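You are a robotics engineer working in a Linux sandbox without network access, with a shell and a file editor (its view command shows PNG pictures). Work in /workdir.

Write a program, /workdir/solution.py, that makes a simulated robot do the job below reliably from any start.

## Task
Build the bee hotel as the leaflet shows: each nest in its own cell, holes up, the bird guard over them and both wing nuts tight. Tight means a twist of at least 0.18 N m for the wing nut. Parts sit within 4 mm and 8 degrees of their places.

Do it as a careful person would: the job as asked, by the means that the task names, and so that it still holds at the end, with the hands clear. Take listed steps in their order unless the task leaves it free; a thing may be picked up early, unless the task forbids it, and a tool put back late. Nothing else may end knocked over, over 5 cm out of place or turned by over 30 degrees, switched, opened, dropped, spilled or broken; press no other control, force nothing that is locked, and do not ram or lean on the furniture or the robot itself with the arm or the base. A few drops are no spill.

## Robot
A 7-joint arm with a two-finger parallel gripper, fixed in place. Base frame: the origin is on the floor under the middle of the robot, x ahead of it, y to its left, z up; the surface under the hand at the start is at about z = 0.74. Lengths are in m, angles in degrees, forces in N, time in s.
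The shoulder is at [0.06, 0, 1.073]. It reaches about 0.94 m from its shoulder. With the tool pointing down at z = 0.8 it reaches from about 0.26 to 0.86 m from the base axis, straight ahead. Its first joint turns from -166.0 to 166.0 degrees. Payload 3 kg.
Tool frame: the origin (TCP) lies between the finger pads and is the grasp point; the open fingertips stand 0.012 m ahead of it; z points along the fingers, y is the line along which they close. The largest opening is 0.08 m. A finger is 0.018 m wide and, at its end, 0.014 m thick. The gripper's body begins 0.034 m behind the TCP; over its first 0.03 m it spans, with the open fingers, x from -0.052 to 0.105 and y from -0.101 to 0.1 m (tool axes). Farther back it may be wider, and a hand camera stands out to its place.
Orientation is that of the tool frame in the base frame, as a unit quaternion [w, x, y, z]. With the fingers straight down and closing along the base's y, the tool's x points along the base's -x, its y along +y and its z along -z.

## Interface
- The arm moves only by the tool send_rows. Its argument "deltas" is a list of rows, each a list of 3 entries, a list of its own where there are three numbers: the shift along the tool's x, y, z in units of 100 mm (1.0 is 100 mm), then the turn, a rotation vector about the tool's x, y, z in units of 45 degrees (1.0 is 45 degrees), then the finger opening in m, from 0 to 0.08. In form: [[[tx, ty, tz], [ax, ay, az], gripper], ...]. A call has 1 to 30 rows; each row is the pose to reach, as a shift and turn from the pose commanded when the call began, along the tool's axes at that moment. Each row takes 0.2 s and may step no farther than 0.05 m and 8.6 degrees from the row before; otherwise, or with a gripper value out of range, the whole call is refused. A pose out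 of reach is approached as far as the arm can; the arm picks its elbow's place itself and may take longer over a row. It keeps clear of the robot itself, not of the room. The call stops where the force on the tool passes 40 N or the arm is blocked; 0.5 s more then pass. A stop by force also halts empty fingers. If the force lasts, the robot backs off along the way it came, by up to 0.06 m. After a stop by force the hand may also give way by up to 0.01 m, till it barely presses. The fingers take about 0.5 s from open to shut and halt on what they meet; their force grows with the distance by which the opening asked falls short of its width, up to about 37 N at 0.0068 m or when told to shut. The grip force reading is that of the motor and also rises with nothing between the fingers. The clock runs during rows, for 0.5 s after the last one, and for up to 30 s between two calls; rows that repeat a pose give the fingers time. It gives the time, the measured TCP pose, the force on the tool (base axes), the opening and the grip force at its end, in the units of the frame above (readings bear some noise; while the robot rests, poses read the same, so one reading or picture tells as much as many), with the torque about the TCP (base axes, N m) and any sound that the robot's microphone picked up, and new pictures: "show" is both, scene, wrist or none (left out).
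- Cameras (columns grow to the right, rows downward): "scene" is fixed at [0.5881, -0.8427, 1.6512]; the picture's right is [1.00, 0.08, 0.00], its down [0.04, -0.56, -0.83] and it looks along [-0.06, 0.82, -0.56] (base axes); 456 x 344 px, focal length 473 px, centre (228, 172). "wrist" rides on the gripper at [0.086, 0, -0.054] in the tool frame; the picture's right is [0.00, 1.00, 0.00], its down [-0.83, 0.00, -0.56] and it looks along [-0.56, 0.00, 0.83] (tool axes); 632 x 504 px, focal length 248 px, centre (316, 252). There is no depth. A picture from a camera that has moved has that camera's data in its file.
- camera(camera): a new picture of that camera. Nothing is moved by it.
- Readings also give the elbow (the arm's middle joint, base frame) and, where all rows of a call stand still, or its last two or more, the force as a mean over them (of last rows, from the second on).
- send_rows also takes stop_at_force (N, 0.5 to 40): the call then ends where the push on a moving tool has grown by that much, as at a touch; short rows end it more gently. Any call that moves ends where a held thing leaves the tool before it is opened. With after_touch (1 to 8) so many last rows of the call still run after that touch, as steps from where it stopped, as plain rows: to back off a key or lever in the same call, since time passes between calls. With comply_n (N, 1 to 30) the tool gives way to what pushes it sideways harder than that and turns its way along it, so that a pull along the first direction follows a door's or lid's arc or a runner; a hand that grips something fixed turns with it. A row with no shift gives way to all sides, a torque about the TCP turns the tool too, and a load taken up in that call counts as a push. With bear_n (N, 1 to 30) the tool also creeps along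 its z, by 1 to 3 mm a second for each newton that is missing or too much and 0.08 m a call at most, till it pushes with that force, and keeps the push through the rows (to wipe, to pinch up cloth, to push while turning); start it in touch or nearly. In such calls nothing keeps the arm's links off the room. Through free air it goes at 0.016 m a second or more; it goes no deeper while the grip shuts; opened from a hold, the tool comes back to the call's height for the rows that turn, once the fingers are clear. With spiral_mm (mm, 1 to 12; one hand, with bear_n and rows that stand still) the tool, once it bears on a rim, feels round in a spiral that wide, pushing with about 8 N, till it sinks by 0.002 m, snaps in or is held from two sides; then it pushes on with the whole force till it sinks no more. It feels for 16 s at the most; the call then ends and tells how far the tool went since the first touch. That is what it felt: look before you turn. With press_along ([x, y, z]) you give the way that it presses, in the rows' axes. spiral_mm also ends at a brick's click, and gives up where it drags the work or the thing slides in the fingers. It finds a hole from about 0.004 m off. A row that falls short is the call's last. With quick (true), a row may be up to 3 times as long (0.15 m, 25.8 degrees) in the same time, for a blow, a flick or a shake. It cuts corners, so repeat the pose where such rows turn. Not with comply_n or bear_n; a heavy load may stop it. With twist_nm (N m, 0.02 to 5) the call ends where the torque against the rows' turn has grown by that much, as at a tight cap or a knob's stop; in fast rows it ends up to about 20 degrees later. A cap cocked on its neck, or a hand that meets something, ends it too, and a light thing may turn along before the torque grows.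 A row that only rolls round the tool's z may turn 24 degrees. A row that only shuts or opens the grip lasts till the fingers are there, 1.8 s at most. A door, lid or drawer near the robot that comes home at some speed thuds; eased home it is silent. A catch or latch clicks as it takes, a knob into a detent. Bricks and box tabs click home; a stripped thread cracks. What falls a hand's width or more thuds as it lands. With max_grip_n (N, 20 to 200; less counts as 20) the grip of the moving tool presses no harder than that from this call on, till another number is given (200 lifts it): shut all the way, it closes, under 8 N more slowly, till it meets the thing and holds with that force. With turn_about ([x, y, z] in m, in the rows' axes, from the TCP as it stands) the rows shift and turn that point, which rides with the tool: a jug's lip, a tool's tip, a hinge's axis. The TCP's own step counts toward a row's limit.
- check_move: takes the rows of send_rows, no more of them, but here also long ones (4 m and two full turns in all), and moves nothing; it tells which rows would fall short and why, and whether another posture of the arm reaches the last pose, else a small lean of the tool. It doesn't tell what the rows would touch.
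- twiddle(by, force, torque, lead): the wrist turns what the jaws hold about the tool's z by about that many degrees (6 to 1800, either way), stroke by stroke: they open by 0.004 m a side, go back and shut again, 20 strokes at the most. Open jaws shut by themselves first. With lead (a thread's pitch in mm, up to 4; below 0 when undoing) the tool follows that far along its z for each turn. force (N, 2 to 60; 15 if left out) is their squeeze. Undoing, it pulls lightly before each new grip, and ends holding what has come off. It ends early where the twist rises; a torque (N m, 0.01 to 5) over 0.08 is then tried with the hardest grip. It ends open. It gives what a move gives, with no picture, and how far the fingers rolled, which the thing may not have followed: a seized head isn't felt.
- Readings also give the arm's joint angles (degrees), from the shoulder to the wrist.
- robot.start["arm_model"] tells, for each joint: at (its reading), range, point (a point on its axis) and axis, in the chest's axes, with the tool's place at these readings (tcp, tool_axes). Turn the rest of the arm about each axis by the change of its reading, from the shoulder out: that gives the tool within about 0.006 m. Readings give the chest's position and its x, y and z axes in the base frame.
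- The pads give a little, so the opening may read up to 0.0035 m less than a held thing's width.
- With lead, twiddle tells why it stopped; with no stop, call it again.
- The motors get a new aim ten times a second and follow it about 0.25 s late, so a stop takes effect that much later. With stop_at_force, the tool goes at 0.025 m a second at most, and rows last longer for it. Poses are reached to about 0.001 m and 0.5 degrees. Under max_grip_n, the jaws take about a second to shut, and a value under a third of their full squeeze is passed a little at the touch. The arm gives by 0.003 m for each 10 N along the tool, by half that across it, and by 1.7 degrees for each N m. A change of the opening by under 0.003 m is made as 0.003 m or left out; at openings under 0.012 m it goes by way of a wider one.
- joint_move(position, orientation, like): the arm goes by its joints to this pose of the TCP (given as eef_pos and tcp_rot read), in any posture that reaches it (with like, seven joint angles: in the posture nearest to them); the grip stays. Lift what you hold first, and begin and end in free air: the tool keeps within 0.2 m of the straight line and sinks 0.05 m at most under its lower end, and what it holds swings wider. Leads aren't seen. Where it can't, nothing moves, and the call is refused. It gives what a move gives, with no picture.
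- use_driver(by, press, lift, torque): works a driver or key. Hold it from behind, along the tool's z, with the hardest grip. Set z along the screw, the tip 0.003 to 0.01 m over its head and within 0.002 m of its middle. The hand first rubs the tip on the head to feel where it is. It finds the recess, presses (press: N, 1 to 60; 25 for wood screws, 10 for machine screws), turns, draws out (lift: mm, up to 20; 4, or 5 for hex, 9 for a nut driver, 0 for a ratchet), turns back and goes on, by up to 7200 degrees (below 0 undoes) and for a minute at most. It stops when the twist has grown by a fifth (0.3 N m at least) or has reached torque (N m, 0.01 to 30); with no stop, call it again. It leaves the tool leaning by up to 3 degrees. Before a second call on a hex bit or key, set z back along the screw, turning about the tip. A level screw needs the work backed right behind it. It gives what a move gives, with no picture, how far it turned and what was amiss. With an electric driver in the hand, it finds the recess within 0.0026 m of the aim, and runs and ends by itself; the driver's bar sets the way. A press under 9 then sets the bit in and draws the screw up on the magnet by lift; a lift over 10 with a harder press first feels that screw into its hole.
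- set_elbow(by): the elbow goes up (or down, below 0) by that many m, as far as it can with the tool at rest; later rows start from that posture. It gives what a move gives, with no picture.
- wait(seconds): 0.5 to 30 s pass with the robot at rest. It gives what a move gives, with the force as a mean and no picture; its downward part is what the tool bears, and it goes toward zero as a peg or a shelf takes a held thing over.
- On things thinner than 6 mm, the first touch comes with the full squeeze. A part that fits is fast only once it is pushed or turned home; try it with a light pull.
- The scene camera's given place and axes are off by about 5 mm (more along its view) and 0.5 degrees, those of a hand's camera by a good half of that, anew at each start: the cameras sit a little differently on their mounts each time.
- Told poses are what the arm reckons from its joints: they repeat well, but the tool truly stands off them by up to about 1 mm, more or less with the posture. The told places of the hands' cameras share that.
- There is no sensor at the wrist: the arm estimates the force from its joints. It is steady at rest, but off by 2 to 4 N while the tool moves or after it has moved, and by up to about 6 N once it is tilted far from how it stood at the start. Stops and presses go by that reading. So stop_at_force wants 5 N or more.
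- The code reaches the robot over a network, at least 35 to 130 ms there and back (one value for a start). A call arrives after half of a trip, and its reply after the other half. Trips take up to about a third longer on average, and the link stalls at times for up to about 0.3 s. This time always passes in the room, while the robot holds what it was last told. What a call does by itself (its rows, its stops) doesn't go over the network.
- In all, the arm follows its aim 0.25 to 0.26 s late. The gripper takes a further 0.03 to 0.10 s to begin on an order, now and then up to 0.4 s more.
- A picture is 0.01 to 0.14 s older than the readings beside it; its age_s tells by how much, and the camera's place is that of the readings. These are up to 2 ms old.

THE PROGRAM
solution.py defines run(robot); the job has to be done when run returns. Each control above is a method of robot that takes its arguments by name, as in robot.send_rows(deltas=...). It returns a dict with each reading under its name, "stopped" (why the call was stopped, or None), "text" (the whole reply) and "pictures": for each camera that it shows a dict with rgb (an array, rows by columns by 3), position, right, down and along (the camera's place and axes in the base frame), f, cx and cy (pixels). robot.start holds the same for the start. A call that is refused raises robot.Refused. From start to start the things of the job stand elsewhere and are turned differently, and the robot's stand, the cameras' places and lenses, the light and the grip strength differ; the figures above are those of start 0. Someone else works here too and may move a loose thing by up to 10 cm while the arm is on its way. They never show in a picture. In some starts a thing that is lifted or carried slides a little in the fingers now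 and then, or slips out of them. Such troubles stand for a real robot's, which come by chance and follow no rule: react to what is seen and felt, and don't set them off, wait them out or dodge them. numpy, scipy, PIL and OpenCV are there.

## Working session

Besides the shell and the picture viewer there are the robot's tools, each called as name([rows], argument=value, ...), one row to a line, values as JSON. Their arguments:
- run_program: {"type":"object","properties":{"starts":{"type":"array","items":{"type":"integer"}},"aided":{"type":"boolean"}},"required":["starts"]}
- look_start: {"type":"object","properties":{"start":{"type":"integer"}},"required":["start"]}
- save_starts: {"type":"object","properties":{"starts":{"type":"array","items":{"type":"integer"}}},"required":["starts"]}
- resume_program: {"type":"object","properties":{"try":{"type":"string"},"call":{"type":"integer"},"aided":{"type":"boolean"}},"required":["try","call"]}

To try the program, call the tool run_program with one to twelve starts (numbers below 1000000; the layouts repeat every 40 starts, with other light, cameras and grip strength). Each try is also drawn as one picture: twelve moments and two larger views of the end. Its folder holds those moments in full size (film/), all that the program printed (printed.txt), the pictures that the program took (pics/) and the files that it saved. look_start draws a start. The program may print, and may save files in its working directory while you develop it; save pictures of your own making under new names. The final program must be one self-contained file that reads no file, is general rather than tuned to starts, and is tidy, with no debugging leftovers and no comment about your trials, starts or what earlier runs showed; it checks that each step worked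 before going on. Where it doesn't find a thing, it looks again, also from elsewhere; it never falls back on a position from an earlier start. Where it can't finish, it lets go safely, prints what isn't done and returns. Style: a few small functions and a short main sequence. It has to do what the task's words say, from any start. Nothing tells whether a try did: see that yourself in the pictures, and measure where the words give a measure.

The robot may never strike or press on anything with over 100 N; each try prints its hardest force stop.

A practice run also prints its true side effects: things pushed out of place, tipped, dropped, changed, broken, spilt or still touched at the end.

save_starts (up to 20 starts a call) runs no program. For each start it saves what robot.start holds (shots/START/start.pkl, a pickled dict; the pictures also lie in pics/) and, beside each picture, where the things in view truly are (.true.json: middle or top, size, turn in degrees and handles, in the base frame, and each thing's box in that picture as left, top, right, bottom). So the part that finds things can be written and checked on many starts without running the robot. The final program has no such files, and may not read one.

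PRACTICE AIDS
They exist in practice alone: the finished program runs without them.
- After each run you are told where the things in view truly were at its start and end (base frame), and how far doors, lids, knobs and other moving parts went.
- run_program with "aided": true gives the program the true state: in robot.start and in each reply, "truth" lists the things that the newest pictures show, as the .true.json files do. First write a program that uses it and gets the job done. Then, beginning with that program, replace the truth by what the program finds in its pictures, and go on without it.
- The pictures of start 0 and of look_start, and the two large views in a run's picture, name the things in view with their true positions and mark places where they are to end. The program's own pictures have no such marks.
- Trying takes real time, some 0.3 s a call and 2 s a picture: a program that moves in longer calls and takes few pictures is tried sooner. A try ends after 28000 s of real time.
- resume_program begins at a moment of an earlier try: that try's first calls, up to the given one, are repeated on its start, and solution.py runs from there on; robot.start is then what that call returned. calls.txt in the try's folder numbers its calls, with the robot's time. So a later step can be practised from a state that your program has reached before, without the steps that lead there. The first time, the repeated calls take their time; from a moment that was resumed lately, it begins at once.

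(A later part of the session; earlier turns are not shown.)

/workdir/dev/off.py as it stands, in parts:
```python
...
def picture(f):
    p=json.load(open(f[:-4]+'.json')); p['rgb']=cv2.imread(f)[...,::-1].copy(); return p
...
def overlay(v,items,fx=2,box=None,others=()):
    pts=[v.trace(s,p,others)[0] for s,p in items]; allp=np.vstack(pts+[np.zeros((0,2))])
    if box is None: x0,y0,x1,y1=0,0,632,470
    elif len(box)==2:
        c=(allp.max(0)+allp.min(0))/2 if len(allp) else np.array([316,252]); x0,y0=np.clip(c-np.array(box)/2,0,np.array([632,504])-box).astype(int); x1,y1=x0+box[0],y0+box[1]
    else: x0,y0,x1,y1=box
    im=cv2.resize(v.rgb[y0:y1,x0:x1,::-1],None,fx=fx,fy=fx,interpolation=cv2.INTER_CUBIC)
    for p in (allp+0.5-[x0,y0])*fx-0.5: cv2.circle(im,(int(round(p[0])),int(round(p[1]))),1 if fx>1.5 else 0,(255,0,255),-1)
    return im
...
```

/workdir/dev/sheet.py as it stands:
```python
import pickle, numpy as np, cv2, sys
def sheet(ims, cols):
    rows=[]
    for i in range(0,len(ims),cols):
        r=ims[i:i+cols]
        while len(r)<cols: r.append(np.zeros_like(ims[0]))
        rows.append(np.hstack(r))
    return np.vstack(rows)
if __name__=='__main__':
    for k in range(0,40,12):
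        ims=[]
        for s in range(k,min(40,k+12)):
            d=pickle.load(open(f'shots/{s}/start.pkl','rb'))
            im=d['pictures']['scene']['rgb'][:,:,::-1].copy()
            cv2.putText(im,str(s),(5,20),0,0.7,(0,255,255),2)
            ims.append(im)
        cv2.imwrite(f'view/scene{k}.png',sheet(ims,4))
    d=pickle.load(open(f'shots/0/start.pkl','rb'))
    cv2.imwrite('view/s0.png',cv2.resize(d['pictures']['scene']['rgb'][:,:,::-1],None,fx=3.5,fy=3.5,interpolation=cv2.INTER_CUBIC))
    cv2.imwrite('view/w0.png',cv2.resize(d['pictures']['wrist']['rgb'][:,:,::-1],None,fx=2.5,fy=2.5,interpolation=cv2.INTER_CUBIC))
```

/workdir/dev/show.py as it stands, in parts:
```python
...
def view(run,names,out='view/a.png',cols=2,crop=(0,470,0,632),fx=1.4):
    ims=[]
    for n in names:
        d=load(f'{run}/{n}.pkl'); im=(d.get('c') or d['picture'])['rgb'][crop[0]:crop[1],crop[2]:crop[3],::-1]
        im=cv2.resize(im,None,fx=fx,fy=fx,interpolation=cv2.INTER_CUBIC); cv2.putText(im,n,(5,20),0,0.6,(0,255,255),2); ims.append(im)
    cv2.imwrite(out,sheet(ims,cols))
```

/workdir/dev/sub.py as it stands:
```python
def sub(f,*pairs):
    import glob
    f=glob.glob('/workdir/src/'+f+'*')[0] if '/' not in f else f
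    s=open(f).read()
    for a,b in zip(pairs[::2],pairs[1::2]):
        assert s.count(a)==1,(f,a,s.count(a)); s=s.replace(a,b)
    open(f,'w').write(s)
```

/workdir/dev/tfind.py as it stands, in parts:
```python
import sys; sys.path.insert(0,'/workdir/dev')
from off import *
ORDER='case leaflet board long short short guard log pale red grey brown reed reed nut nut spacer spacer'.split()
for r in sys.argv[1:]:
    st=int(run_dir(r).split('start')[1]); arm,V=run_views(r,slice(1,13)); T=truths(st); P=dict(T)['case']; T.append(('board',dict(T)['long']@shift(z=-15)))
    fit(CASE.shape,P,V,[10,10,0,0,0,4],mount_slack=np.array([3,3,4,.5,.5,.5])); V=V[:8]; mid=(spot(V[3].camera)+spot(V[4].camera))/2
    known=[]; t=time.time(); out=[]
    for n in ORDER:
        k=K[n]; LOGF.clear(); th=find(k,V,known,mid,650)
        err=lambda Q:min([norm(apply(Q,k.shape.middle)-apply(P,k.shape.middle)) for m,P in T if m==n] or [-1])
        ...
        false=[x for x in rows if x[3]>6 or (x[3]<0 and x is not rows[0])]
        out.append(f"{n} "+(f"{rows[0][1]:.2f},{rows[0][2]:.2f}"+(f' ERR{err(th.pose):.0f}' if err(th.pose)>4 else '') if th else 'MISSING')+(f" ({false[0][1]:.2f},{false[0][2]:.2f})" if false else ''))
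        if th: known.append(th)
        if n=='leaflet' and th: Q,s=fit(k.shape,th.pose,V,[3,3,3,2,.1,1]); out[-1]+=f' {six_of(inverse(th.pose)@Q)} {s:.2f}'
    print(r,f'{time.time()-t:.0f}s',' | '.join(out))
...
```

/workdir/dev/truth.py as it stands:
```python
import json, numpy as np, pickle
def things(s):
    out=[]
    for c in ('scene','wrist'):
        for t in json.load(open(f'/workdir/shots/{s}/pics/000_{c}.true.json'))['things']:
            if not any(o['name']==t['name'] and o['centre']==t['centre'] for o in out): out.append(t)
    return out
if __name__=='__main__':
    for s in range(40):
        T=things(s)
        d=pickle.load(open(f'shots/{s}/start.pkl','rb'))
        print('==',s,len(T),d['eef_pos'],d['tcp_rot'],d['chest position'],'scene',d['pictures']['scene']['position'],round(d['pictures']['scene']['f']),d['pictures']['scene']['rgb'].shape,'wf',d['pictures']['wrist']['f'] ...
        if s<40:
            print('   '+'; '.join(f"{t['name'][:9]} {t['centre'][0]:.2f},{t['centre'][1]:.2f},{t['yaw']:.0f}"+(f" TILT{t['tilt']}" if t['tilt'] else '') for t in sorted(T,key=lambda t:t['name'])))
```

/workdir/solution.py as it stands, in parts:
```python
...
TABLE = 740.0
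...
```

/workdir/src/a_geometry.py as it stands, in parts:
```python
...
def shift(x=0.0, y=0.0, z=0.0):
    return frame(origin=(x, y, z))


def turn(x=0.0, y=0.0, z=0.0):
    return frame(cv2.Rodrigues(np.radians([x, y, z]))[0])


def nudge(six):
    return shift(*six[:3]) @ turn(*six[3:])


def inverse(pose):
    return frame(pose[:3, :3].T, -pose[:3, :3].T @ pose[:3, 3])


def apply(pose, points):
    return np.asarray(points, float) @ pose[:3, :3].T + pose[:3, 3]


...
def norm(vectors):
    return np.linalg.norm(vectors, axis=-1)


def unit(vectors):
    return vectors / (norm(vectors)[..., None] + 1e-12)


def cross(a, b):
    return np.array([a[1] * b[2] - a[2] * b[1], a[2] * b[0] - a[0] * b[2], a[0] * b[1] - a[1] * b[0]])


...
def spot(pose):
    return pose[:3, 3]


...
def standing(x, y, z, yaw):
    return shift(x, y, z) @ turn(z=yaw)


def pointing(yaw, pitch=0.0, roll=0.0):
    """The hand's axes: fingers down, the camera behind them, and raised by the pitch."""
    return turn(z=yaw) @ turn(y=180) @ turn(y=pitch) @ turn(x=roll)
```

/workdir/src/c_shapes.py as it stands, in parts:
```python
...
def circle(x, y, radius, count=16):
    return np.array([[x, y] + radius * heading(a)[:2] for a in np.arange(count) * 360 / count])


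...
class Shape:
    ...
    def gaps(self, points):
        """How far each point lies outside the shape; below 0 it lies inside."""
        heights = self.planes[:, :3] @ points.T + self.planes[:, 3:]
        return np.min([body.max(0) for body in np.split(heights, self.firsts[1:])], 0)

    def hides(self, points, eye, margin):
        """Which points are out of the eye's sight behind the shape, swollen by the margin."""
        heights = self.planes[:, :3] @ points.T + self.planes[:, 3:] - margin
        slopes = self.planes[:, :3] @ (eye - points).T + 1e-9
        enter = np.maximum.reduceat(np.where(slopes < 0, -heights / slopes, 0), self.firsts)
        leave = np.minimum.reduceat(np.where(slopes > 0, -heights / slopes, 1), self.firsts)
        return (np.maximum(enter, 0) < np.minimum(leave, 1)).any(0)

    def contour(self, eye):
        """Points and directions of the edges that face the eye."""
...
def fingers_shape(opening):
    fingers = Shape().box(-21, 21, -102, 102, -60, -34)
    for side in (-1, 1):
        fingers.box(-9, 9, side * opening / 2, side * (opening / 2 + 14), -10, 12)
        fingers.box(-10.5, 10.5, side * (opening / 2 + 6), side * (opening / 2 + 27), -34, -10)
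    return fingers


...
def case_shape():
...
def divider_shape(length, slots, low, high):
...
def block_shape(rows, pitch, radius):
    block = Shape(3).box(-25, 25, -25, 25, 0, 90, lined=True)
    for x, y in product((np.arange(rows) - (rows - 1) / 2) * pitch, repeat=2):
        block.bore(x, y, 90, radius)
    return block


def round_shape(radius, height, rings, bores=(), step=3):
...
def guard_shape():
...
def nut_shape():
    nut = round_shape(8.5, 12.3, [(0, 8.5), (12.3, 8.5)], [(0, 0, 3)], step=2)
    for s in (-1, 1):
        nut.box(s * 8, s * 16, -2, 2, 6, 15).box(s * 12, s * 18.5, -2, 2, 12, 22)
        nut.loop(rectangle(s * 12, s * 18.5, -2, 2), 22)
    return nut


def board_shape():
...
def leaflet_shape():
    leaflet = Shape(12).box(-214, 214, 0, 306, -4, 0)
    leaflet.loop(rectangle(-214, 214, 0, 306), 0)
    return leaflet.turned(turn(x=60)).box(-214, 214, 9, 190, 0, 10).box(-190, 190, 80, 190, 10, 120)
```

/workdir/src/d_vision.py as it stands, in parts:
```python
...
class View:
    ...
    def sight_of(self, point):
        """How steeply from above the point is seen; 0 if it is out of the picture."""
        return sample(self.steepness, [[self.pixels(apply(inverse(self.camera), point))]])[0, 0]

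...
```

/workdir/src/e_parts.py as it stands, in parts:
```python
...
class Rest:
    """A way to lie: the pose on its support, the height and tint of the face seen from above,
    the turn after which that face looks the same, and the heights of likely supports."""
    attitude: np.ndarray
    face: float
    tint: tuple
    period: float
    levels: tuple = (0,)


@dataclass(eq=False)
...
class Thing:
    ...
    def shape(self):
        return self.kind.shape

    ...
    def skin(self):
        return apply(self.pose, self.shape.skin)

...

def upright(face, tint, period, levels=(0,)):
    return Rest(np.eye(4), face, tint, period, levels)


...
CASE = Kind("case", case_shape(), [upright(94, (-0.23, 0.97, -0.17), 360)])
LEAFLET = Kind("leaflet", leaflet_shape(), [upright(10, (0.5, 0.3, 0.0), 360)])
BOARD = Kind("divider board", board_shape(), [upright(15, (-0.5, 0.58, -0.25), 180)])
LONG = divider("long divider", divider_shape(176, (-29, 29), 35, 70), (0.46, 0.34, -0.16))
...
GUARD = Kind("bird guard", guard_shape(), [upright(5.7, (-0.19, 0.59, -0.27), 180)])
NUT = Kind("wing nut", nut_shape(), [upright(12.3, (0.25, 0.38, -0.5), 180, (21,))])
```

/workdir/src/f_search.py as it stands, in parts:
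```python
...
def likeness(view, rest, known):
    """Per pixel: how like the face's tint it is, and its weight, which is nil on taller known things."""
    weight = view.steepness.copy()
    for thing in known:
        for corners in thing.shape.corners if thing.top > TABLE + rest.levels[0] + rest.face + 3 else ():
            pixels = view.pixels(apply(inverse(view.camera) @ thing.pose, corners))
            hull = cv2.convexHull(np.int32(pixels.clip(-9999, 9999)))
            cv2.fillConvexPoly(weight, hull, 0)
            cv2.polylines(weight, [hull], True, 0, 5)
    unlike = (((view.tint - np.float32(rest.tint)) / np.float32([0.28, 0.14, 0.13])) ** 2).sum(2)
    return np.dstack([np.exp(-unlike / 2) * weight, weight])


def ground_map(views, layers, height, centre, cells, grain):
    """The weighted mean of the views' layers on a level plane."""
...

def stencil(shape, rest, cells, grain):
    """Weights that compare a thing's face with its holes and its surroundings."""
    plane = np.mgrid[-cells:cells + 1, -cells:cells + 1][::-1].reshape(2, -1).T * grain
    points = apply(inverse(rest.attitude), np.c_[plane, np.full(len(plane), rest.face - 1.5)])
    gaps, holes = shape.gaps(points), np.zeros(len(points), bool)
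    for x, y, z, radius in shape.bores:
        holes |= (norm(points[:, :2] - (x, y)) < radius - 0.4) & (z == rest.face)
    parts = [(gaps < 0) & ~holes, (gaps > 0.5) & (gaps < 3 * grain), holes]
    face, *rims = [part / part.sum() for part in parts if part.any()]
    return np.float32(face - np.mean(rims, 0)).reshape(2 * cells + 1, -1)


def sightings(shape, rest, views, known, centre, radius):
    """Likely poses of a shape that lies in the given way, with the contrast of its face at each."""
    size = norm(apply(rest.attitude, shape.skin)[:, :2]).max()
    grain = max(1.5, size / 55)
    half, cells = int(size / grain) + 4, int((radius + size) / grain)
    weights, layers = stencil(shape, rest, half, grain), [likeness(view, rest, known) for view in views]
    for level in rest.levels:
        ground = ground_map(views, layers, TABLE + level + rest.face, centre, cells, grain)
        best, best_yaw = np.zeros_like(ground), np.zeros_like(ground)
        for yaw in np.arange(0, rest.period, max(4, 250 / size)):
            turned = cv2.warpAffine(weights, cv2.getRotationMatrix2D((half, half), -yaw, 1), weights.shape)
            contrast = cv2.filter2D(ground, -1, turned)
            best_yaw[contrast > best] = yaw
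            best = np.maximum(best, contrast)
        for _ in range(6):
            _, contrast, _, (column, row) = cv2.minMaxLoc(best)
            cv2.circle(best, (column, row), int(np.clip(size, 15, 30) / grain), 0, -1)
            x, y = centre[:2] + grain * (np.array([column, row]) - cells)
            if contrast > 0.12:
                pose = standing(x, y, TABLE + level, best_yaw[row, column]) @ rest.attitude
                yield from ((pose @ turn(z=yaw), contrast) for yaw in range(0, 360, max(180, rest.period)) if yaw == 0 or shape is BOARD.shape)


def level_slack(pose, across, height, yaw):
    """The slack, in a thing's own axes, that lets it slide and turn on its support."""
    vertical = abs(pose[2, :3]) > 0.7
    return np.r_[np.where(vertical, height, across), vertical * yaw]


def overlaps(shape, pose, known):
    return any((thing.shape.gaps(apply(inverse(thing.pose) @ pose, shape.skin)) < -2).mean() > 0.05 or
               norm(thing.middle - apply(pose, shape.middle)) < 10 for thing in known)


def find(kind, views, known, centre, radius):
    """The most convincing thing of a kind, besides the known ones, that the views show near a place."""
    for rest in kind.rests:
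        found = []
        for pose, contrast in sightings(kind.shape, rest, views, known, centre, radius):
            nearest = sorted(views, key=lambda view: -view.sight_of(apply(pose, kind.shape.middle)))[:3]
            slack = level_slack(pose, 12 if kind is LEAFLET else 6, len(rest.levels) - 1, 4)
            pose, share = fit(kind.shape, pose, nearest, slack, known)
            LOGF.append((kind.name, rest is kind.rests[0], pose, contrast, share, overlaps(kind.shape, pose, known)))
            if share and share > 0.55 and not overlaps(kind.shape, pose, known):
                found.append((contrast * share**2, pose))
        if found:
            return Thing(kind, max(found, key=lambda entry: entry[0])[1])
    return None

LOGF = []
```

View /workdir/view/a.png

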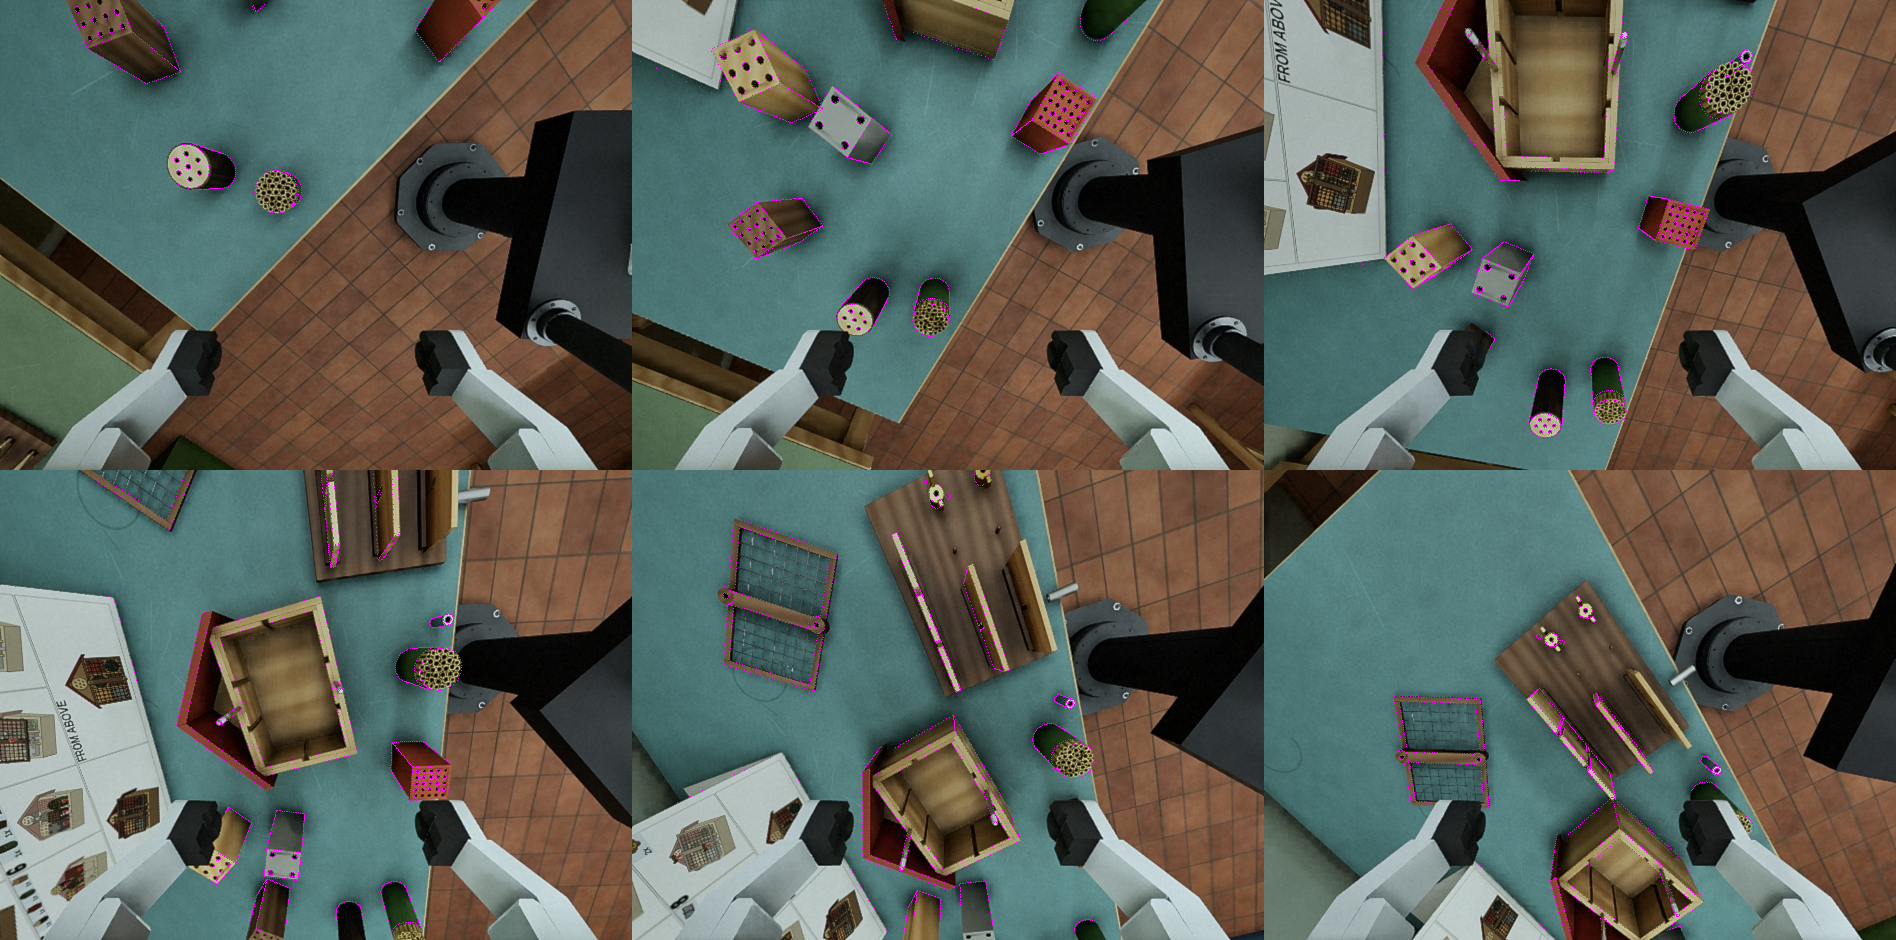

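```bash
cd /workdir; python - <<'EOF'
import sys; sys.path.insert(0,'/workdir/dev')
from sub import sub
sub('f_','''                pose = standing(x, y, TABLE + level, best_yaw[row, column]) @ rest.attitude
                yield from ((pose @ turn(z=yaw), contrast) for yaw in range(0, 360, max(180, rest.period)) if yaw == 0 or shape is BOARD.shape)
''','''                for yaw in best_yaw[row, column] + np.array(rest.unseen_turns):
                    yield standing(x, y, TABLE + level, yaw) @ shift(*-centred) @ rest.attitude, contrast
''',
'''    size = norm(apply(rest.attitude, shape.skin)[:, :2]).max()
''','''    centred = apply(rest.attitude, shape.middle) * [1, 1, 0]
    size = norm((apply(rest.attitude, shape.skin) - centred)[:, :2]).max()
''',
"stencil(shape, rest, half, grain), [","stencil(shape, rest, centred, half, grain), [",
"def stencil(shape, rest, cells, grain):","def stencil(shape, rest, centre, cells, grain):",
"reshape(2, -1).T * grain\n","reshape(2, -1).T * grain + centre[:2]\n",
'''    return any((thing.shape.gaps(apply(inverse(thing.pose) @ pose, shape.skin)) < -2).mean() > 0.05 or
               norm(thing.middle - apply(pose, shape.middle)) < 10 for thing in known)
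''','''    core = apply(pose, np.vstack([(corners + corners.mean(0)) / 2 for corners in shape.corners]))
    return any((thing.shape.gaps(apply(inverse(thing.pose), core)) < 0).mean() > 0.15 for thing in known)
''',
'''    for rest in kind.rests:
        found = []
''','''    best, found = 0.1, None
    for rest in kind.rests:
''',
'''            slack = level_slack(pose, 12 if kind is LEAFLET else 6, len(rest.levels) - 1, 4)
''','''            slack = level_slack(pose, 12 if kind is LEAFLET else 6, len(rest.levels) - 1, 15 if kind is NUT else 4)
''',
'''            if share and share > 0.55 and not overlaps(kind.shape, pose, known):
                found.append((contrast * share**2, pose))
        if found:
            return Thing(kind, max(found, key=lambda entry: entry[0])[1])
    return None
''','''            if share and share > 0.55 and contrast * share**2 > best and not overlaps(kind.shape, pose, known):
                best, found = contrast * share**2, Thing(kind, pose)
        if best > 0.25:
            break
    return found
''')
sub('e_',"    levels: tuple = (0,)\n","    levels: tuple = (0,)\n    unseen_turns: tuple = (0,)\n",
"""def upright(face, tint, period, levels=(0,)):
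    return Rest(np.eye(4), face, tint, period, levels)""","""def upright(*details):
    return Rest(np.eye(4), *details)""",
"(-0.5, 0.58, -0.25), 180)","(-0.5, 0.58, -0.25), 180, (0,), (0, 180))",
"(0.25, 0.38, -0.5), 180, (21,))","(0.25, 0.38, -0.5), 1, (21,), range(0, 180, 30))")
sub('c_',"nut.box(s * 8, s * 16, -2, 2, 6, 15)","nut.box(s * 6, s * 16, -2, 2, 11, 15)")
EOF
sed -i "s/case leaflet board long short short guard/case leaflet long short short board guard/; s/f' ERR{err(th.pose):.0f}'/f' ERR{err(th.pose):.0f} {spot(th.pose)}'/" dev/tfind.py; python dev/tfind.py 008_start52 008_start41 008_start44 008_start56
```

```text
008_start52 19s case 0.61,0.94 (0.30,0.34) | leaflet 0.36,0.78 (0.28,0.70) [-0.85 -0.96  2.18  0.21 -0.02 -0.01] 0.84 | long 0.69,0.71 (0.45,0.49) | short 0.70,0.81 (0.54,0.49) | short 0.69,0.80 (0.54,0.46) | board 0.51,0.74 (0.35,0.60) | guard 0.57,0.92 (0.29,0.51) | log 0.63,0.82 (0.14,0.33) | pale 0.68,0.82 (0.15,0.32) | red 0.60,0.84 (0.16,0.35) | grey 0.76,0.82 (0.23,0.28) | brown 0.66,0.84 (0.12,0.39) | reed 0.39,0.76 (0.25,0.39) | reed 0.37,0.73 (0.25,0.39) | nut 0.60,0.93 | nut 0.18,0.90 | spacer 0.61,0.90 (0.26,0.63) | spacer 0.31,0.73 ERR500 [-36.46  91.32 762.01] (0.31,0.73)
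008_start41 17s case 0.58,0.97 (0.28,0.34) | leaflet 0.39,0.80 (0.40,0.73) [ 2.4   0.53 -0.62 -0.58  0.   -0.  ] 0.63 | long 0.75,0.67 (0.50,0.54) | short 0.74,0.81 (0.59,0.54) | short 0.73,0.75 (0.57,0.47) | board 0.53,0.70 (0.38,0.51) | guard 0.57,0.95 (0.30,0.49) | log 0.65,0.88 (0.16,0.32) | pale 0.65,0.94 (0.16,0.37) | red 0.57,0.89 (0.14,0.32) | grey 0.82,0.91 (0.21,0.30) | brown 0.64,0.83 (0.13,0.44) | reed 0.33,0.76 (0.22,0.32) | reed 0.28,0.73 (0.22,0.32) | nut 0.53,0.87 | nut 0.34,0.91 | spacer 0.62,0.93 (0.24,0.59) | spacer 0.63,0.85 (0.20,0.50)
008_start44 18s case 0.53,0.96 (0.29,0.38) | leaflet 0.42,1.00 (0.35,0.64) [-0.64 -0.9   1.33  1.26 -0.02  0.05] 0.92 | long 0.61,0.75 (0.47,0.58) | short 0.70,0.81 (0.55,0.51) | short 0.68,0.71 (0.51,0.47) | board 0.53,0.67 (0.37,0.55) | guard 0.61,0.97 (0.32,0.51) | log 0.56,0.82 (0.16,0.38) | pale 0.50,0.85 (0.16,0.32) | red 0.35,0.83 (0.22,0.32) | grey 0.76,0.78 (0.18,0.27) | brown 0.68,0.89 (0.16,0.44) | reed 0.37,0.74 (0.28,0.34) | reed 0.35,0.71 (0.28,0.34) | nut 0.61,0.82 | nut 0.32,0.86 | spacer 0.56,0.93 (0.41,0.59) | spacer 0.51,0.91 (0.30,0.55)
008_start56 19s case 0.56,0.95 (0.26,0.40) | leaflet MISSING (0.40,0.27) | long 0.76,0.86 (0.51,0.66) | short 0.80,0.75 (0.60,0.44) | short 0.80,0.73 | board 0.56,0.78 (0.38,0.58) | guard 0.65,0.94 (0.32,0.45) | log 0.72,0.89 (0.19,0.30) | pale 0.66,0.79 (0.20,0.28) | red 0.58,0.89 (0.14,0.27) | grey 0.79,0.89 (0.22,0.30) | brown 0.60,0.82 (0.13,0.48) | reed 0.41,0.71 (0.18,0.47) | reed 0.38,0.70 (0.18,0.47) | nut 0.34,0.88 | nut 0.23,0.90 | spacer 0.61,0.96 (0.22,0.61) | spacer 0.60,0.71 ERR453 [650.45 608.76 745.92] (0.60,0.71)
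```

```bash
cd /workdir; python - <<'EOF'
import sys; sys.path.insert(0,'/workdir/dev')
from sub import sub
sub('f_','''    centred = apply(rest.attitude, shape.middle) * [1, 1, 0]
    size = norm((apply(rest.attitude, shape.skin) - centred)[:, :2]).max()
''','''    skin = apply(rest.attitude, shape.skin)
    face = skin[abs(skin[:, 2] - rest.face) < 7] * [1, 1, 0]
    centred = (face.min(0) + face.max(0)) / 2
    size = norm(face - centred).max()
''',
'''def find(kind, views, known, centre, radius):''','''def table_outline(views, centre):
    bare = Rest(np.eye(4), 0, (0, 0, 0), 1)
    ground = ground_map(views, [likeness(view, bare, []) for view in views], TABLE, centre, 200, 4)
    outlines, _ = cv2.findContours(np.uint8(ground > 0.4), cv2.RETR_EXTERNAL, cv2.CHAIN_APPROX_SIMPLE)
    return np.float32(centre[:2] + 4 * (cv2.convexHull(max(outlines, key=cv2.contourArea))[:, 0] - 200))


def inside(outline, point):
    return cv2.pointPolygonTest(outline, (float(point[0]), float(point[1])), True)


def find(kind, views, known, table, centre, radius):''',
'''            nearest = sorted(views, key=lambda view: -view.sight_of(apply(pose, kind.shape.middle)))[:3]
''','''            if inside(table, spot(pose)) < -40:
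                continue
            nearest = sorted(views, key=lambda view: -view.sight_of(spot(pose)))[:3]
''')
sub('c_',".box(-214, 214, 9, 190, 0, 10).box(-190, 190, 80, 190, 10, 120)",".box(-214, 214, 7, 50, 0, 10).box(-190, 190, 80, 190, 20, 120)")
sub('e_',"(0.5, 0.3, 0.0), 360)","(0.5, 0.3, 0.0), 180, (0,), (0, 180))")
EOF
sed -i "s/find(k,V,known,mid,650)/find(k,V,known,tab,mid,650)/; s/known=\[\]; t=/tab=table_outline(V,mid); known=[]; t=/" dev/tfind.py; python dev/tfind.py 008_start52 008_start41 008_start44 008_start56
```

```text
008_start52 16s case 0.62,0.94 (0.31,0.36) | leaflet 0.58,0.78 (0.53,0.76) [-0.86 -0.98  2.2   0.26 -0.01 -0.01] 0.84 | long 0.69,0.71 (0.45,0.49) | short 0.70,0.81 (0.54,0.49) | short 0.69,0.80 (0.54,0.46) | board 0.51,0.74 (0.35,0.57) | guard 0.57,0.92 (0.29,0.51) | log 0.63,0.82 (0.14,0.33) | pale 0.68,0.82 (0.15,0.32) | red 0.60,0.84 (0.16,0.35) | grey 0.76,0.82 (0.23,0.28) | brown 0.66,0.84 (0.12,0.39) | reed 0.39,0.76 | reed 0.37,0.73 | nut 0.60,0.93 | nut 0.18,0.90 | spacer 0.61,0.90 (0.26,0.63) | spacer MISSING (0.12,0.59)
008_start41 15s case 0.60,0.96 (0.29,0.34) | leaflet 0.65,0.94 (0.61,0.85) [-3.14  1.58 -2.01 -1.13 -0.   -0.07] 0.89 | long 0.75,0.67 (0.50,0.54) | short 0.74,0.81 (0.59,0.54) | short 0.73,0.75 (0.57,0.47) | board 0.53,0.71 (0.38,0.51) | guard 0.59,0.95 (0.30,0.49) | log 0.65,0.88 (0.16,0.32) | pale 0.65,0.94 (0.16,0.37) | red 0.57,0.89 (0.14,0.32) | grey 0.82,0.91 (0.21,0.30) | brown 0.64,0.83 (0.13,0.44) | reed 0.33,0.76 (0.20,0.32) | reed 0.28,0.73 (0.20,0.32) | nut 0.53,0.87 | nut 0.34,0.91 | spacer 0.62,0.93 (0.24,0.59) | spacer 0.63,0.85
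008_start44 16s case 0.53,0.94 (0.28,0.37) | leaflet 0.61,0.89 (0.56,0.86) [-0.68 -0.81  1.34  1.29 -0.02  0.04] 0.92 | long 0.61,0.75 (0.47,0.58) | short 0.70,0.81 (0.55,0.51) | short 0.68,0.71 (0.51,0.47) | board 0.53,0.74 (0.37,0.55) | guard 0.61,0.97 (0.32,0.51) | log 0.56,0.82 (0.16,0.38) | pale 0.50,0.85 (0.16,0.32) | red 0.35,0.83 (0.22,0.32) | grey 0.76,0.78 (0.18,0.27) | brown 0.68,0.89 (0.16,0.43) | reed 0.37,0.74 (0.28,0.34) | reed 0.35,0.71 (0.28,0.34) | nut 0.61,0.82 | nut 0.32,0.81 | spacer 0.56,0.93 (0.41,0.59) | spacer 0.51,0.91 (0.30,0.57)
008_start56 16s case 0.60,0.95 (0.26,0.38) | leaflet 0.66,0.88 (0.60,0.88) [-0.59 -1.19  1.67  0.28 -0.01 -0.04] 0.88 | long 0.76,0.86 (0.51,0.66) | short 0.80,0.75 (0.60,0.44) | short 0.80,0.73 | board 0.56,0.77 (0.38,0.60) | guard 0.65,0.94 (0.32,0.45) | log 0.72,0.89 (0.19,0.30) | pale 0.66,0.79 (0.20,0.28) | red 0.58,0.89 (0.14,0.27) | grey 0.79,0.89 (0.18,0.36) | brown 0.60,0.82 (0.13,0.36) | reed 0.41,0.71 (0.18,0.29) | reed 0.38,0.70 (0.18,0.29) | nut 0.34,0.88 | nut 0.23,0.90 | spacer 0.61,0.96 (0.22,0.61) | spacer 0.53,0.61
```

```bash
cd /workdir; cat > src/d_vision.py <<'EOF'
# ---------------------------------------------------------------- seeing

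def sample(image, pixels):
    """The image's values at a grid of (column, row) places."""
    return cv2.remap(image, np.asarray(pixels, np.float32), None, cv2.INTER_LINEAR)


class View:
    """A wrist picture with its edge slopes and its colours relative to the table's."""

    def __init__(self, picture, arm):
        self.arm, self.hand, self.fingers = arm, arm.pose, fingers_shape(arm.gap)
        self.focal, self.centre = picture["f"], np.array([picture["cx"], picture["cy"]]) - 0.5
        self.image = cv2.GaussianBlur(np.asarray(picture["rgb"], np.float32), None, 0.6)
        self.slopes = [cv2.Scharr(self.image, -1, *order) / 32 for order in ((1, 0), (0, 1))]

    @property
    def camera(self):
        return self.hand @ self.arm.mount

    def pixels(self, seen):
        return seen[..., :2] / np.maximum(seen[..., 2:], 1) * self.focal + self.centre

    @cached_property
    def tint(self):
        """Log brightness, redness and blueness of each pixel, all 0 on the bare table."""
        red, green, blue = np.moveaxis(self.image, 2, 0)
        teal = (np.minimum(green, blue) > 1.12 * red) & (green > 0.9 * blue) & (green > 50)
        table = np.median(self.image[teal], 0) if teal.mean() > 0.02 else np.array([90, 135, 130])
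        return np.float32(np.log((self.image + 8) / (table + 8)) @ [[1 / 3, 1, 0], [1 / 3, -1, -1], [1 / 3, 0, 1]])

    @cached_property
    def steepness(self):
        """A weight for each pixel ahead of the fingers that is 1 where it looks straight down."""
        rows, columns = np.indices(self.image.shape[:2])
        rays = unit(np.dstack([columns - self.centre[0], rows - self.centre[1], np.full(rows.shape, self.focal)]))
        return np.float32(np.maximum(-rays @ self.camera[2, :3], 0) ** 8 * (rows < 318))

    def sight_of(self, point):
        return sample(self.steepness, [[self.pixels(apply(inverse(self.camera), point))]])[0, 0]

    @cached_property
    def ridges(self):
        """For eight directions, how much each pixel looks like an edge across that direction."""
        across, down = self.slopes
        xx, xy, yy = (np.einsum("ijk,ijk->ij", a, b) for a, b in ((across, across), (across, down), (down, down)))
        strength, angle = np.sqrt(xx + yy), np.arctan2(2 * xy, xx - yy)
        strength /= strength + 12
        ridges = [strength * np.maximum(np.cos(angle - k * np.pi / 4), 0) ** 2 for k in range(8)]
        return np.stack([cv2.GaussianBlur(cv2.dilate(ridge, np.ones((2, 2))), None, 0.8) for ridge in ridges])

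    def trace(self, shape, pose, pivot, others):
        """A shape's visible edge points: their pixels, their normals, and how fast the pixels move
        with a nudge of the shape about the pivot and with a nudge of the camera."""
        eye, to_camera = spot(self.camera), inverse(self.camera)
        edges = shape.contour(apply(inverse(pose), eye))
        points, tangents = apply(pose, edges[:, :3]), edges[:, 3:] @ (to_camera @ pose)[:3, :3].T
        pixels = self.pixels(apply(to_camera, points))
        keep = (pixels > 4).all(1) & (pixels < (627, 460)).all(1)
        for blocker, place, margin in [(self.fingers, self.hand, 1.0), *((t.shape, t.pose, -0.5) for t in others)]:
            keep[keep] = ~blocker.hides(apply(inverse(place), points[keep]), apply(inverse(place), eye), margin)
        seen, arms = apply(to_camera, points[keep]), apply(inverse(pivot), points[keep])
        lens = np.zeros((len(seen), 2, 3))
        lens[:, [0, 1], [0, 1]], lens[:, :, 2] = 1, -seen[:, :2] / seen[:, 2:]
        lens *= self.focal / seen[:, 2, None, None]
        normals = unit(np.einsum("nij,nj->ni", lens, tangents[keep]))[:, ::-1] * [1, -1]
        shifts = lens @ (to_camera @ pivot)[:3, :3]
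        turns, swings = np.radians(np.cross(arms[:, None], shifts)), np.radians(np.cross(seen[:, None], lens))
        return pixels[keep], normals, np.dstack([shifts, turns, -lens, -swings])

    def offsets(self, pixels, normals, reach):
        """How far along each normal the nearest strong edge lies, and how strong it is."""
        steps = np.arange(-reach - 0.5, reach + 0.6, 0.5)
        across, down = (sample(slope, pixels[:, None] + steps[:, None] * normals[:, None]) for slope in self.slopes)
        slopes = norm(across * normals[:, 0, None, None] + down * normals[:, 1, None, None])
        before, here, after = slopes[:, :-2], slopes[:, 1:-1], slopes[:, 2:]
        peaks = here * (here >= before) * (here > after)
        best = np.arange(len(pixels)), (peaks * np.exp(-(steps[1:-1] / reach) ** 2)).argmax(1)
        bend = np.minimum(before[best] - 2 * here[best] + after[best], -1e-6)
        return steps[1:-1][best[1]] + np.clip(0.25 * (before[best] - after[best]) / bend, -0.5, 0.5), peaks[best]


def coarse_step(traces, slack):
    """The nudge within the slack that lays the most edge points on edges of their direction."""
    dice, best = np.random.default_rng(0), np.zeros(6)
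    for spread in (1.0, 0.4, 0.15):
        tries = np.vstack([best, best + dice.uniform(-spread, spread, (int(300 + 1500 * spread), 6)) * slack])
        scores = []
        for view, pixels, normals, rates in traces:
            some = dice.permutation(len(pixels))[:400 // len(traces)]
            places = np.rint(pixels[some, :, None] + rates[some, :, :6] @ tries.T).astype(int)
            way = np.rint(np.arctan2(normals[some, 1], normals[some, 0]) * 8 / np.pi).astype(int) % 8
            scores.append(view.ridges[way[:, None], places[:, 1].clip(0, 503), places[:, 0].clip(0, 631)])
        best = tries[np.argmax(np.vstack(scores).mean(0) - 0.01 * ((tries / slack) ** 2).sum(1))]
    return best


def fine_step(traces, reach, slack, moved):
    """The robust least-squares nudge onto the nearest edges, and the share of points that it lays on one."""
    rows = np.vstack([np.einsum("ni,nij->nj", normals, rates) for _, _, normals, rates in traces]) * slack
    misses, strengths = np.hstack([view.offsets(pixels, normals, reach) for view, pixels, normals, _ in traces])
    step = np.zeros(12)
    for _ in range(6):
        weights = np.clip(strengths / 12 - 0.15, 0, 1) / (1 + ((misses - rows @ step) / (0.3 * reach)) ** 2)
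        step = np.linalg.solve(rows.T * weights @ rows + np.eye(12), rows.T @ (weights * misses) - moved / slack)
    return step * slack, ((abs(misses - rows @ step) < 0.8) & (strengths > 4)).mean()


def fit(shape, pose, views, slack, others=(), pivot=None):
    """Lays a shape's edges on those in the views. The slack bounds its nudge about the pivot, and that
    of the camera's mount if it has twelve numbers. Gives the pose and the share of edges that were met."""
    pivot = shift(*apply(pose, shape.middle)) if pivot is None else pivot
    reaches = (2.5, 1.5, 1.5) if len(slack) == 6 else (5, 4, 3, 2, 1.5, 1.5)
    slack, moved, share = np.r_[slack, np.zeros(12 - len(slack))] + 1e-6, np.zeros(12), 0.0
    start = inverse(pivot) @ pose
    for reach in (None, *reaches):
        traces = [(view, *view.trace(shape, pose, pivot, others)) for view in views]
        traces = [trace for trace in traces if len(trace[1]) > 11]
        if not traces:
            return pose, 0.0
        if reach:
            step, share = fine_step(traces, reach, slack, moved)
        else:
            step = np.r_[coarse_step(traces, slack[:6]), np.zeros(6)]
        moved += step
        pose = pivot @ nudge(moved[:6]) @ start
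        views[0].arm.mount = views[0].arm.mount @ nudge(step[6:])
    return pose, share


EOF
cat > src/e_parts.py <<'EOF'
# ---------------------------------------------------------------- the parts

@dataclass
class Rest:
    """A way to lie: the pose on a support, the height and tint of the face seen from above, the turn
    after which that face looks the same, the heights of likely supports, and turns that it can't tell."""
    attitude: np.ndarray
    face: float
    tint: tuple
    period: float
    levels: tuple = (0,)
    unseen_turns: tuple = (0,)


@dataclass(eq=False)
class Kind:
    """A sort of thing: its width between the fingers, where to grasp it, and its poses that count as one."""
    name: str
    shape: Shape
    rests: list
    width: float = 0.0
    grasps: tuple = ()
    twins: tuple = ()


@dataclass(eq=False)
class Thing:
    """A thing that was seen; its seat is its pose in the case once it is built in."""
    kind: Kind
    pose: np.ndarray
    seat: np.ndarray = None

    @property
    def shape(self):
        return self.kind.shape

    @property
    def skin(self):
        return apply(self.pose, self.shape.skin)

    @property
    def middle(self):
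        return apply(self.pose, self.shape.middle)


def upright(*details):
    return Rest(np.eye(4), *details)


def lying(radius, face, tint, levels=(0,)):
    return Rest(shift(z=radius) @ turn(x=90), face, tint, 180, levels)


def spins(step):
    return [turn(z=yaw) for yaw in range(0, 360, step)]


def grasps(places, yaw=0, pitches=(0,), rolls=(0,)):
    return [shift(*place) @ pointing(yaw, pitch, roll) for place, pitch, roll in product(places, pitches, rolls)]


def nest(name, shape, rests, step):
    return Kind(name, shape, rests, 50, grasps([(0, 0, 85)], pitches=range(-45, 46, 15)), spins(step))


def block(name, rows, pitch, radius, tint):
    return nest(name, block_shape(rows, pitch, radius), [upright(90, tint, 90), lying(25, 50, tint)], 90)


def divider(name, shape, tint, offset):
    rests = [upright(70, tint, 180, (15,)), lying(3, 6, tint, (0, 15))]
    return Kind(name, shape, rests, 6, grasps([(-offset, 0, 63), (offset, 0, 63)], pitches=(0, -15, 15)), spins(180))


STEEL = (0.43, 0.29, 0.02)
CASE = Kind("case", case_shape(), [upright(94, (-0.23, 0.97, -0.17), 360)])
LEAFLET = Kind("leaflet", leaflet_shape(), [upright(10, (0.5, 0.3, 0.0), 180, (0,), (0, 180))])
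BOARD = Kind("divider board", board_shape(), [upright(15, (-0.5, 0.58, -0.25), 180, (0,), (0, 180))])
LONG = divider("long divider", divider_shape(176, (-29, 29), 35, 70), (0.46, 0.34, -0.16), 43)
SHORT = divider("short divider", divider_shape(118.5, (0,), 0, 35), (0.38, 0.43, -0.27), 16)
SPACER = Kind("spacer", round_shape(6.5, 38, [(0, 6.5), (38, 6.5)], [(0, 0, 3.6)], step=2),
              [upright(38, STEEL, 1, (0, 4, 15)), lying(6.5, 8, STEEL, (0, 4, 15))], 13,
              grasps([(0, 0, 34)], pitches=(0, -15, 15, -30, 30)) + grasps([(0, 0, 29)], pitches=(-90, -75, -60, -45, 45, 60, 75, 90)),
              spins(15) + [shift(z=38) @ turn(x=180) @ spin for spin in spins(15)])
GREY = block("grey nest block", 2, 32, 3.8, (0.29, 0.31, -0.03))
PALE = block("pale nest block", 3, 16.5, 3.5, (0.34, 0.44, -0.29))
BROWN = block("brown nest block", 4, 12, 2.3, (-0.13, 0.56, -0.27))
RED = block("red nest block", 5, 9, 2.3, (-0.14, 0.94, -0.31))
LOG = nest("nest log", round_shape(25, 90, [(0, 25), (90, 23.3)], [(x, y, 2.6) for x, y in [(0, 0), *circle(0, 0, 13.5, 6)]]),
           [upright(90, (0.46, 0.36, -0.16), 60)], 15)
REED = nest("reed bundle", round_shape(25, 75, [(0, 25), (75, 25), (90, 23.6)]).rod(0, 0, 23.6, 75, 90),
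            [upright(90, (-0.05, 0.44, -0.42), 1)], 15)
GUARD = Kind("bird guard", guard_shape(), [upright(5.7, (-0.19, 0.59, -0.27), 180)], 18,
             grasps([(0, y, 18) for y in (0, -25, 25)], 90, (0, -15, 15), (0, -8, 8)), spins(180))
NUT = Kind("wing nut", nut_shape(), [upright(12.3, (0.25, 0.38, -0.5), 1, (21,), range(0, 180, 30))], 17,
           grasps([(0, 0, 14)]), spins(180))


EOF
python - <<'EOF'
import sys; sys.path.insert(0,'/workdir/dev')
from sub import sub
sub('f_','''        for corners in thing.shape.corners if thing.top > TABLE + rest.levels[0] + rest.face + 3 else ():
            pixels = view.pixels(apply(inverse(view.camera) @ thing.pose, corners))
            hull = cv2.convexHull(np.int32(pixels.clip(-9999, 9999)))
            cv2.fillConvexPoly(weight, hull, 0)
            cv2.polylines(weight, [hull], True, 0, 5)
''','''        for corners in (apply(thing.pose, corners) for corners in thing.shape.corners):
            if corners[:, 2].max() > TABLE + rest.levels[-1] + rest.face + 3:
                hull = cv2.convexHull(np.int32(view.pixels(apply(inverse(view.camera), corners)).clip(-9999, 9999)))
                cv2.fillConvexPoly(weight, hull, 0)
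                cv2.polylines(weight, [hull], True, 0, 5)
''','''def level_slack(pose, across, height, yaw):
    """The slack, in a thing's own axes, that lets it slide and turn on its support."""
    vertical = abs(pose[2, :3]) > 0.7
    return np.r_[np.where(vertical, height, across), vertical * yaw]


''','',
"            slack = level_slack(pose, 12 if kind is LEAFLET else 6, len(rest.levels) - 1, 15 if kind is NUT else 4)\n",
"            across = 12 if kind is LEAFLET else 6\n            slack = (across, across, len(rest.levels) - 1, 0, 0, 15 if kind is NUT else 4)\n",
"if share and share > 0.55","if share > 0.55")
sub('/workdir/dev/off.py',"v.trace(s,p,others)","v.trace(s,p,p,others)")
sub('/workdir/dev/tfind.py',"[10,10,0,0,0,4],mount_slack=np.array([3,3,4,.5,.5,.5]))","[10,10,0,0,0,4,3,3,4,.5,.5,.5])","[3,3,3,2,.1,1]","[3,3,3,1,1,1]")
EOF
python dev/tfind.py 008_start52 008_start56
```

```text
008_start52 16s case 0.62,0.94 (0.31,0.36) | leaflet 0.58,0.78 (0.54,0.67) [-0.3  -0.29  0.86 -0.06 -0.46 -0.23] 0.86 | long 0.69,0.71 (0.45,0.49) | short 0.70,0.81 (0.54,0.47) | short 0.69,0.79 (0.54,0.45) | board 0.51,0.74 (0.35,0.56) | guard 0.57,0.92 (0.29,0.51) | log 0.63,0.81 (0.14,0.33) | pale 0.68,0.82 (0.17,0.30) | red 0.60,0.84 (0.16,0.35) | grey 0.76,0.82 (0.19,0.31) | brown 0.66,0.84 (0.12,0.39) | reed 0.39,0.77 (0.19,0.25) | reed 0.37,0.73 (0.19,0.25) | nut 0.60,0.93 | nut 0.18,0.90 | spacer 0.61,0.90 (0.26,0.62) | spacer 0.45,0.76 ERR5 [510.43 354.84 749.43] (0.32,0.62)
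008_start56 16s case 0.60,0.95 (0.26,0.38) | leaflet 0.66,0.88 (0.61,0.84) [-0.55 -1.33  1.87 -0.32 -0.12 -0.13] 0.89 | long 0.76,0.86 (0.51,0.67) | short 0.80,0.75 (0.60,0.43) | short 0.80,0.73 | board 0.56,0.77 (0.38,0.63) | guard 0.65,0.94 (0.32,0.45) | log 0.72,0.89 (0.19,0.29) | pale 0.66,0.79 (0.20,0.28) | red 0.58,0.89 (0.12,0.34) | grey 0.79,0.89 (0.18,0.36) | brown 0.60,0.82 (0.13,0.33) | reed 0.41,0.71 (0.18,0.27) | reed 0.38,0.70 (0.18,0.27) | nut 0.34,0.87 | nut 0.23,0.91 | spacer 0.61,0.96 (0.22,0.63) | spacer 0.53,0.61
```

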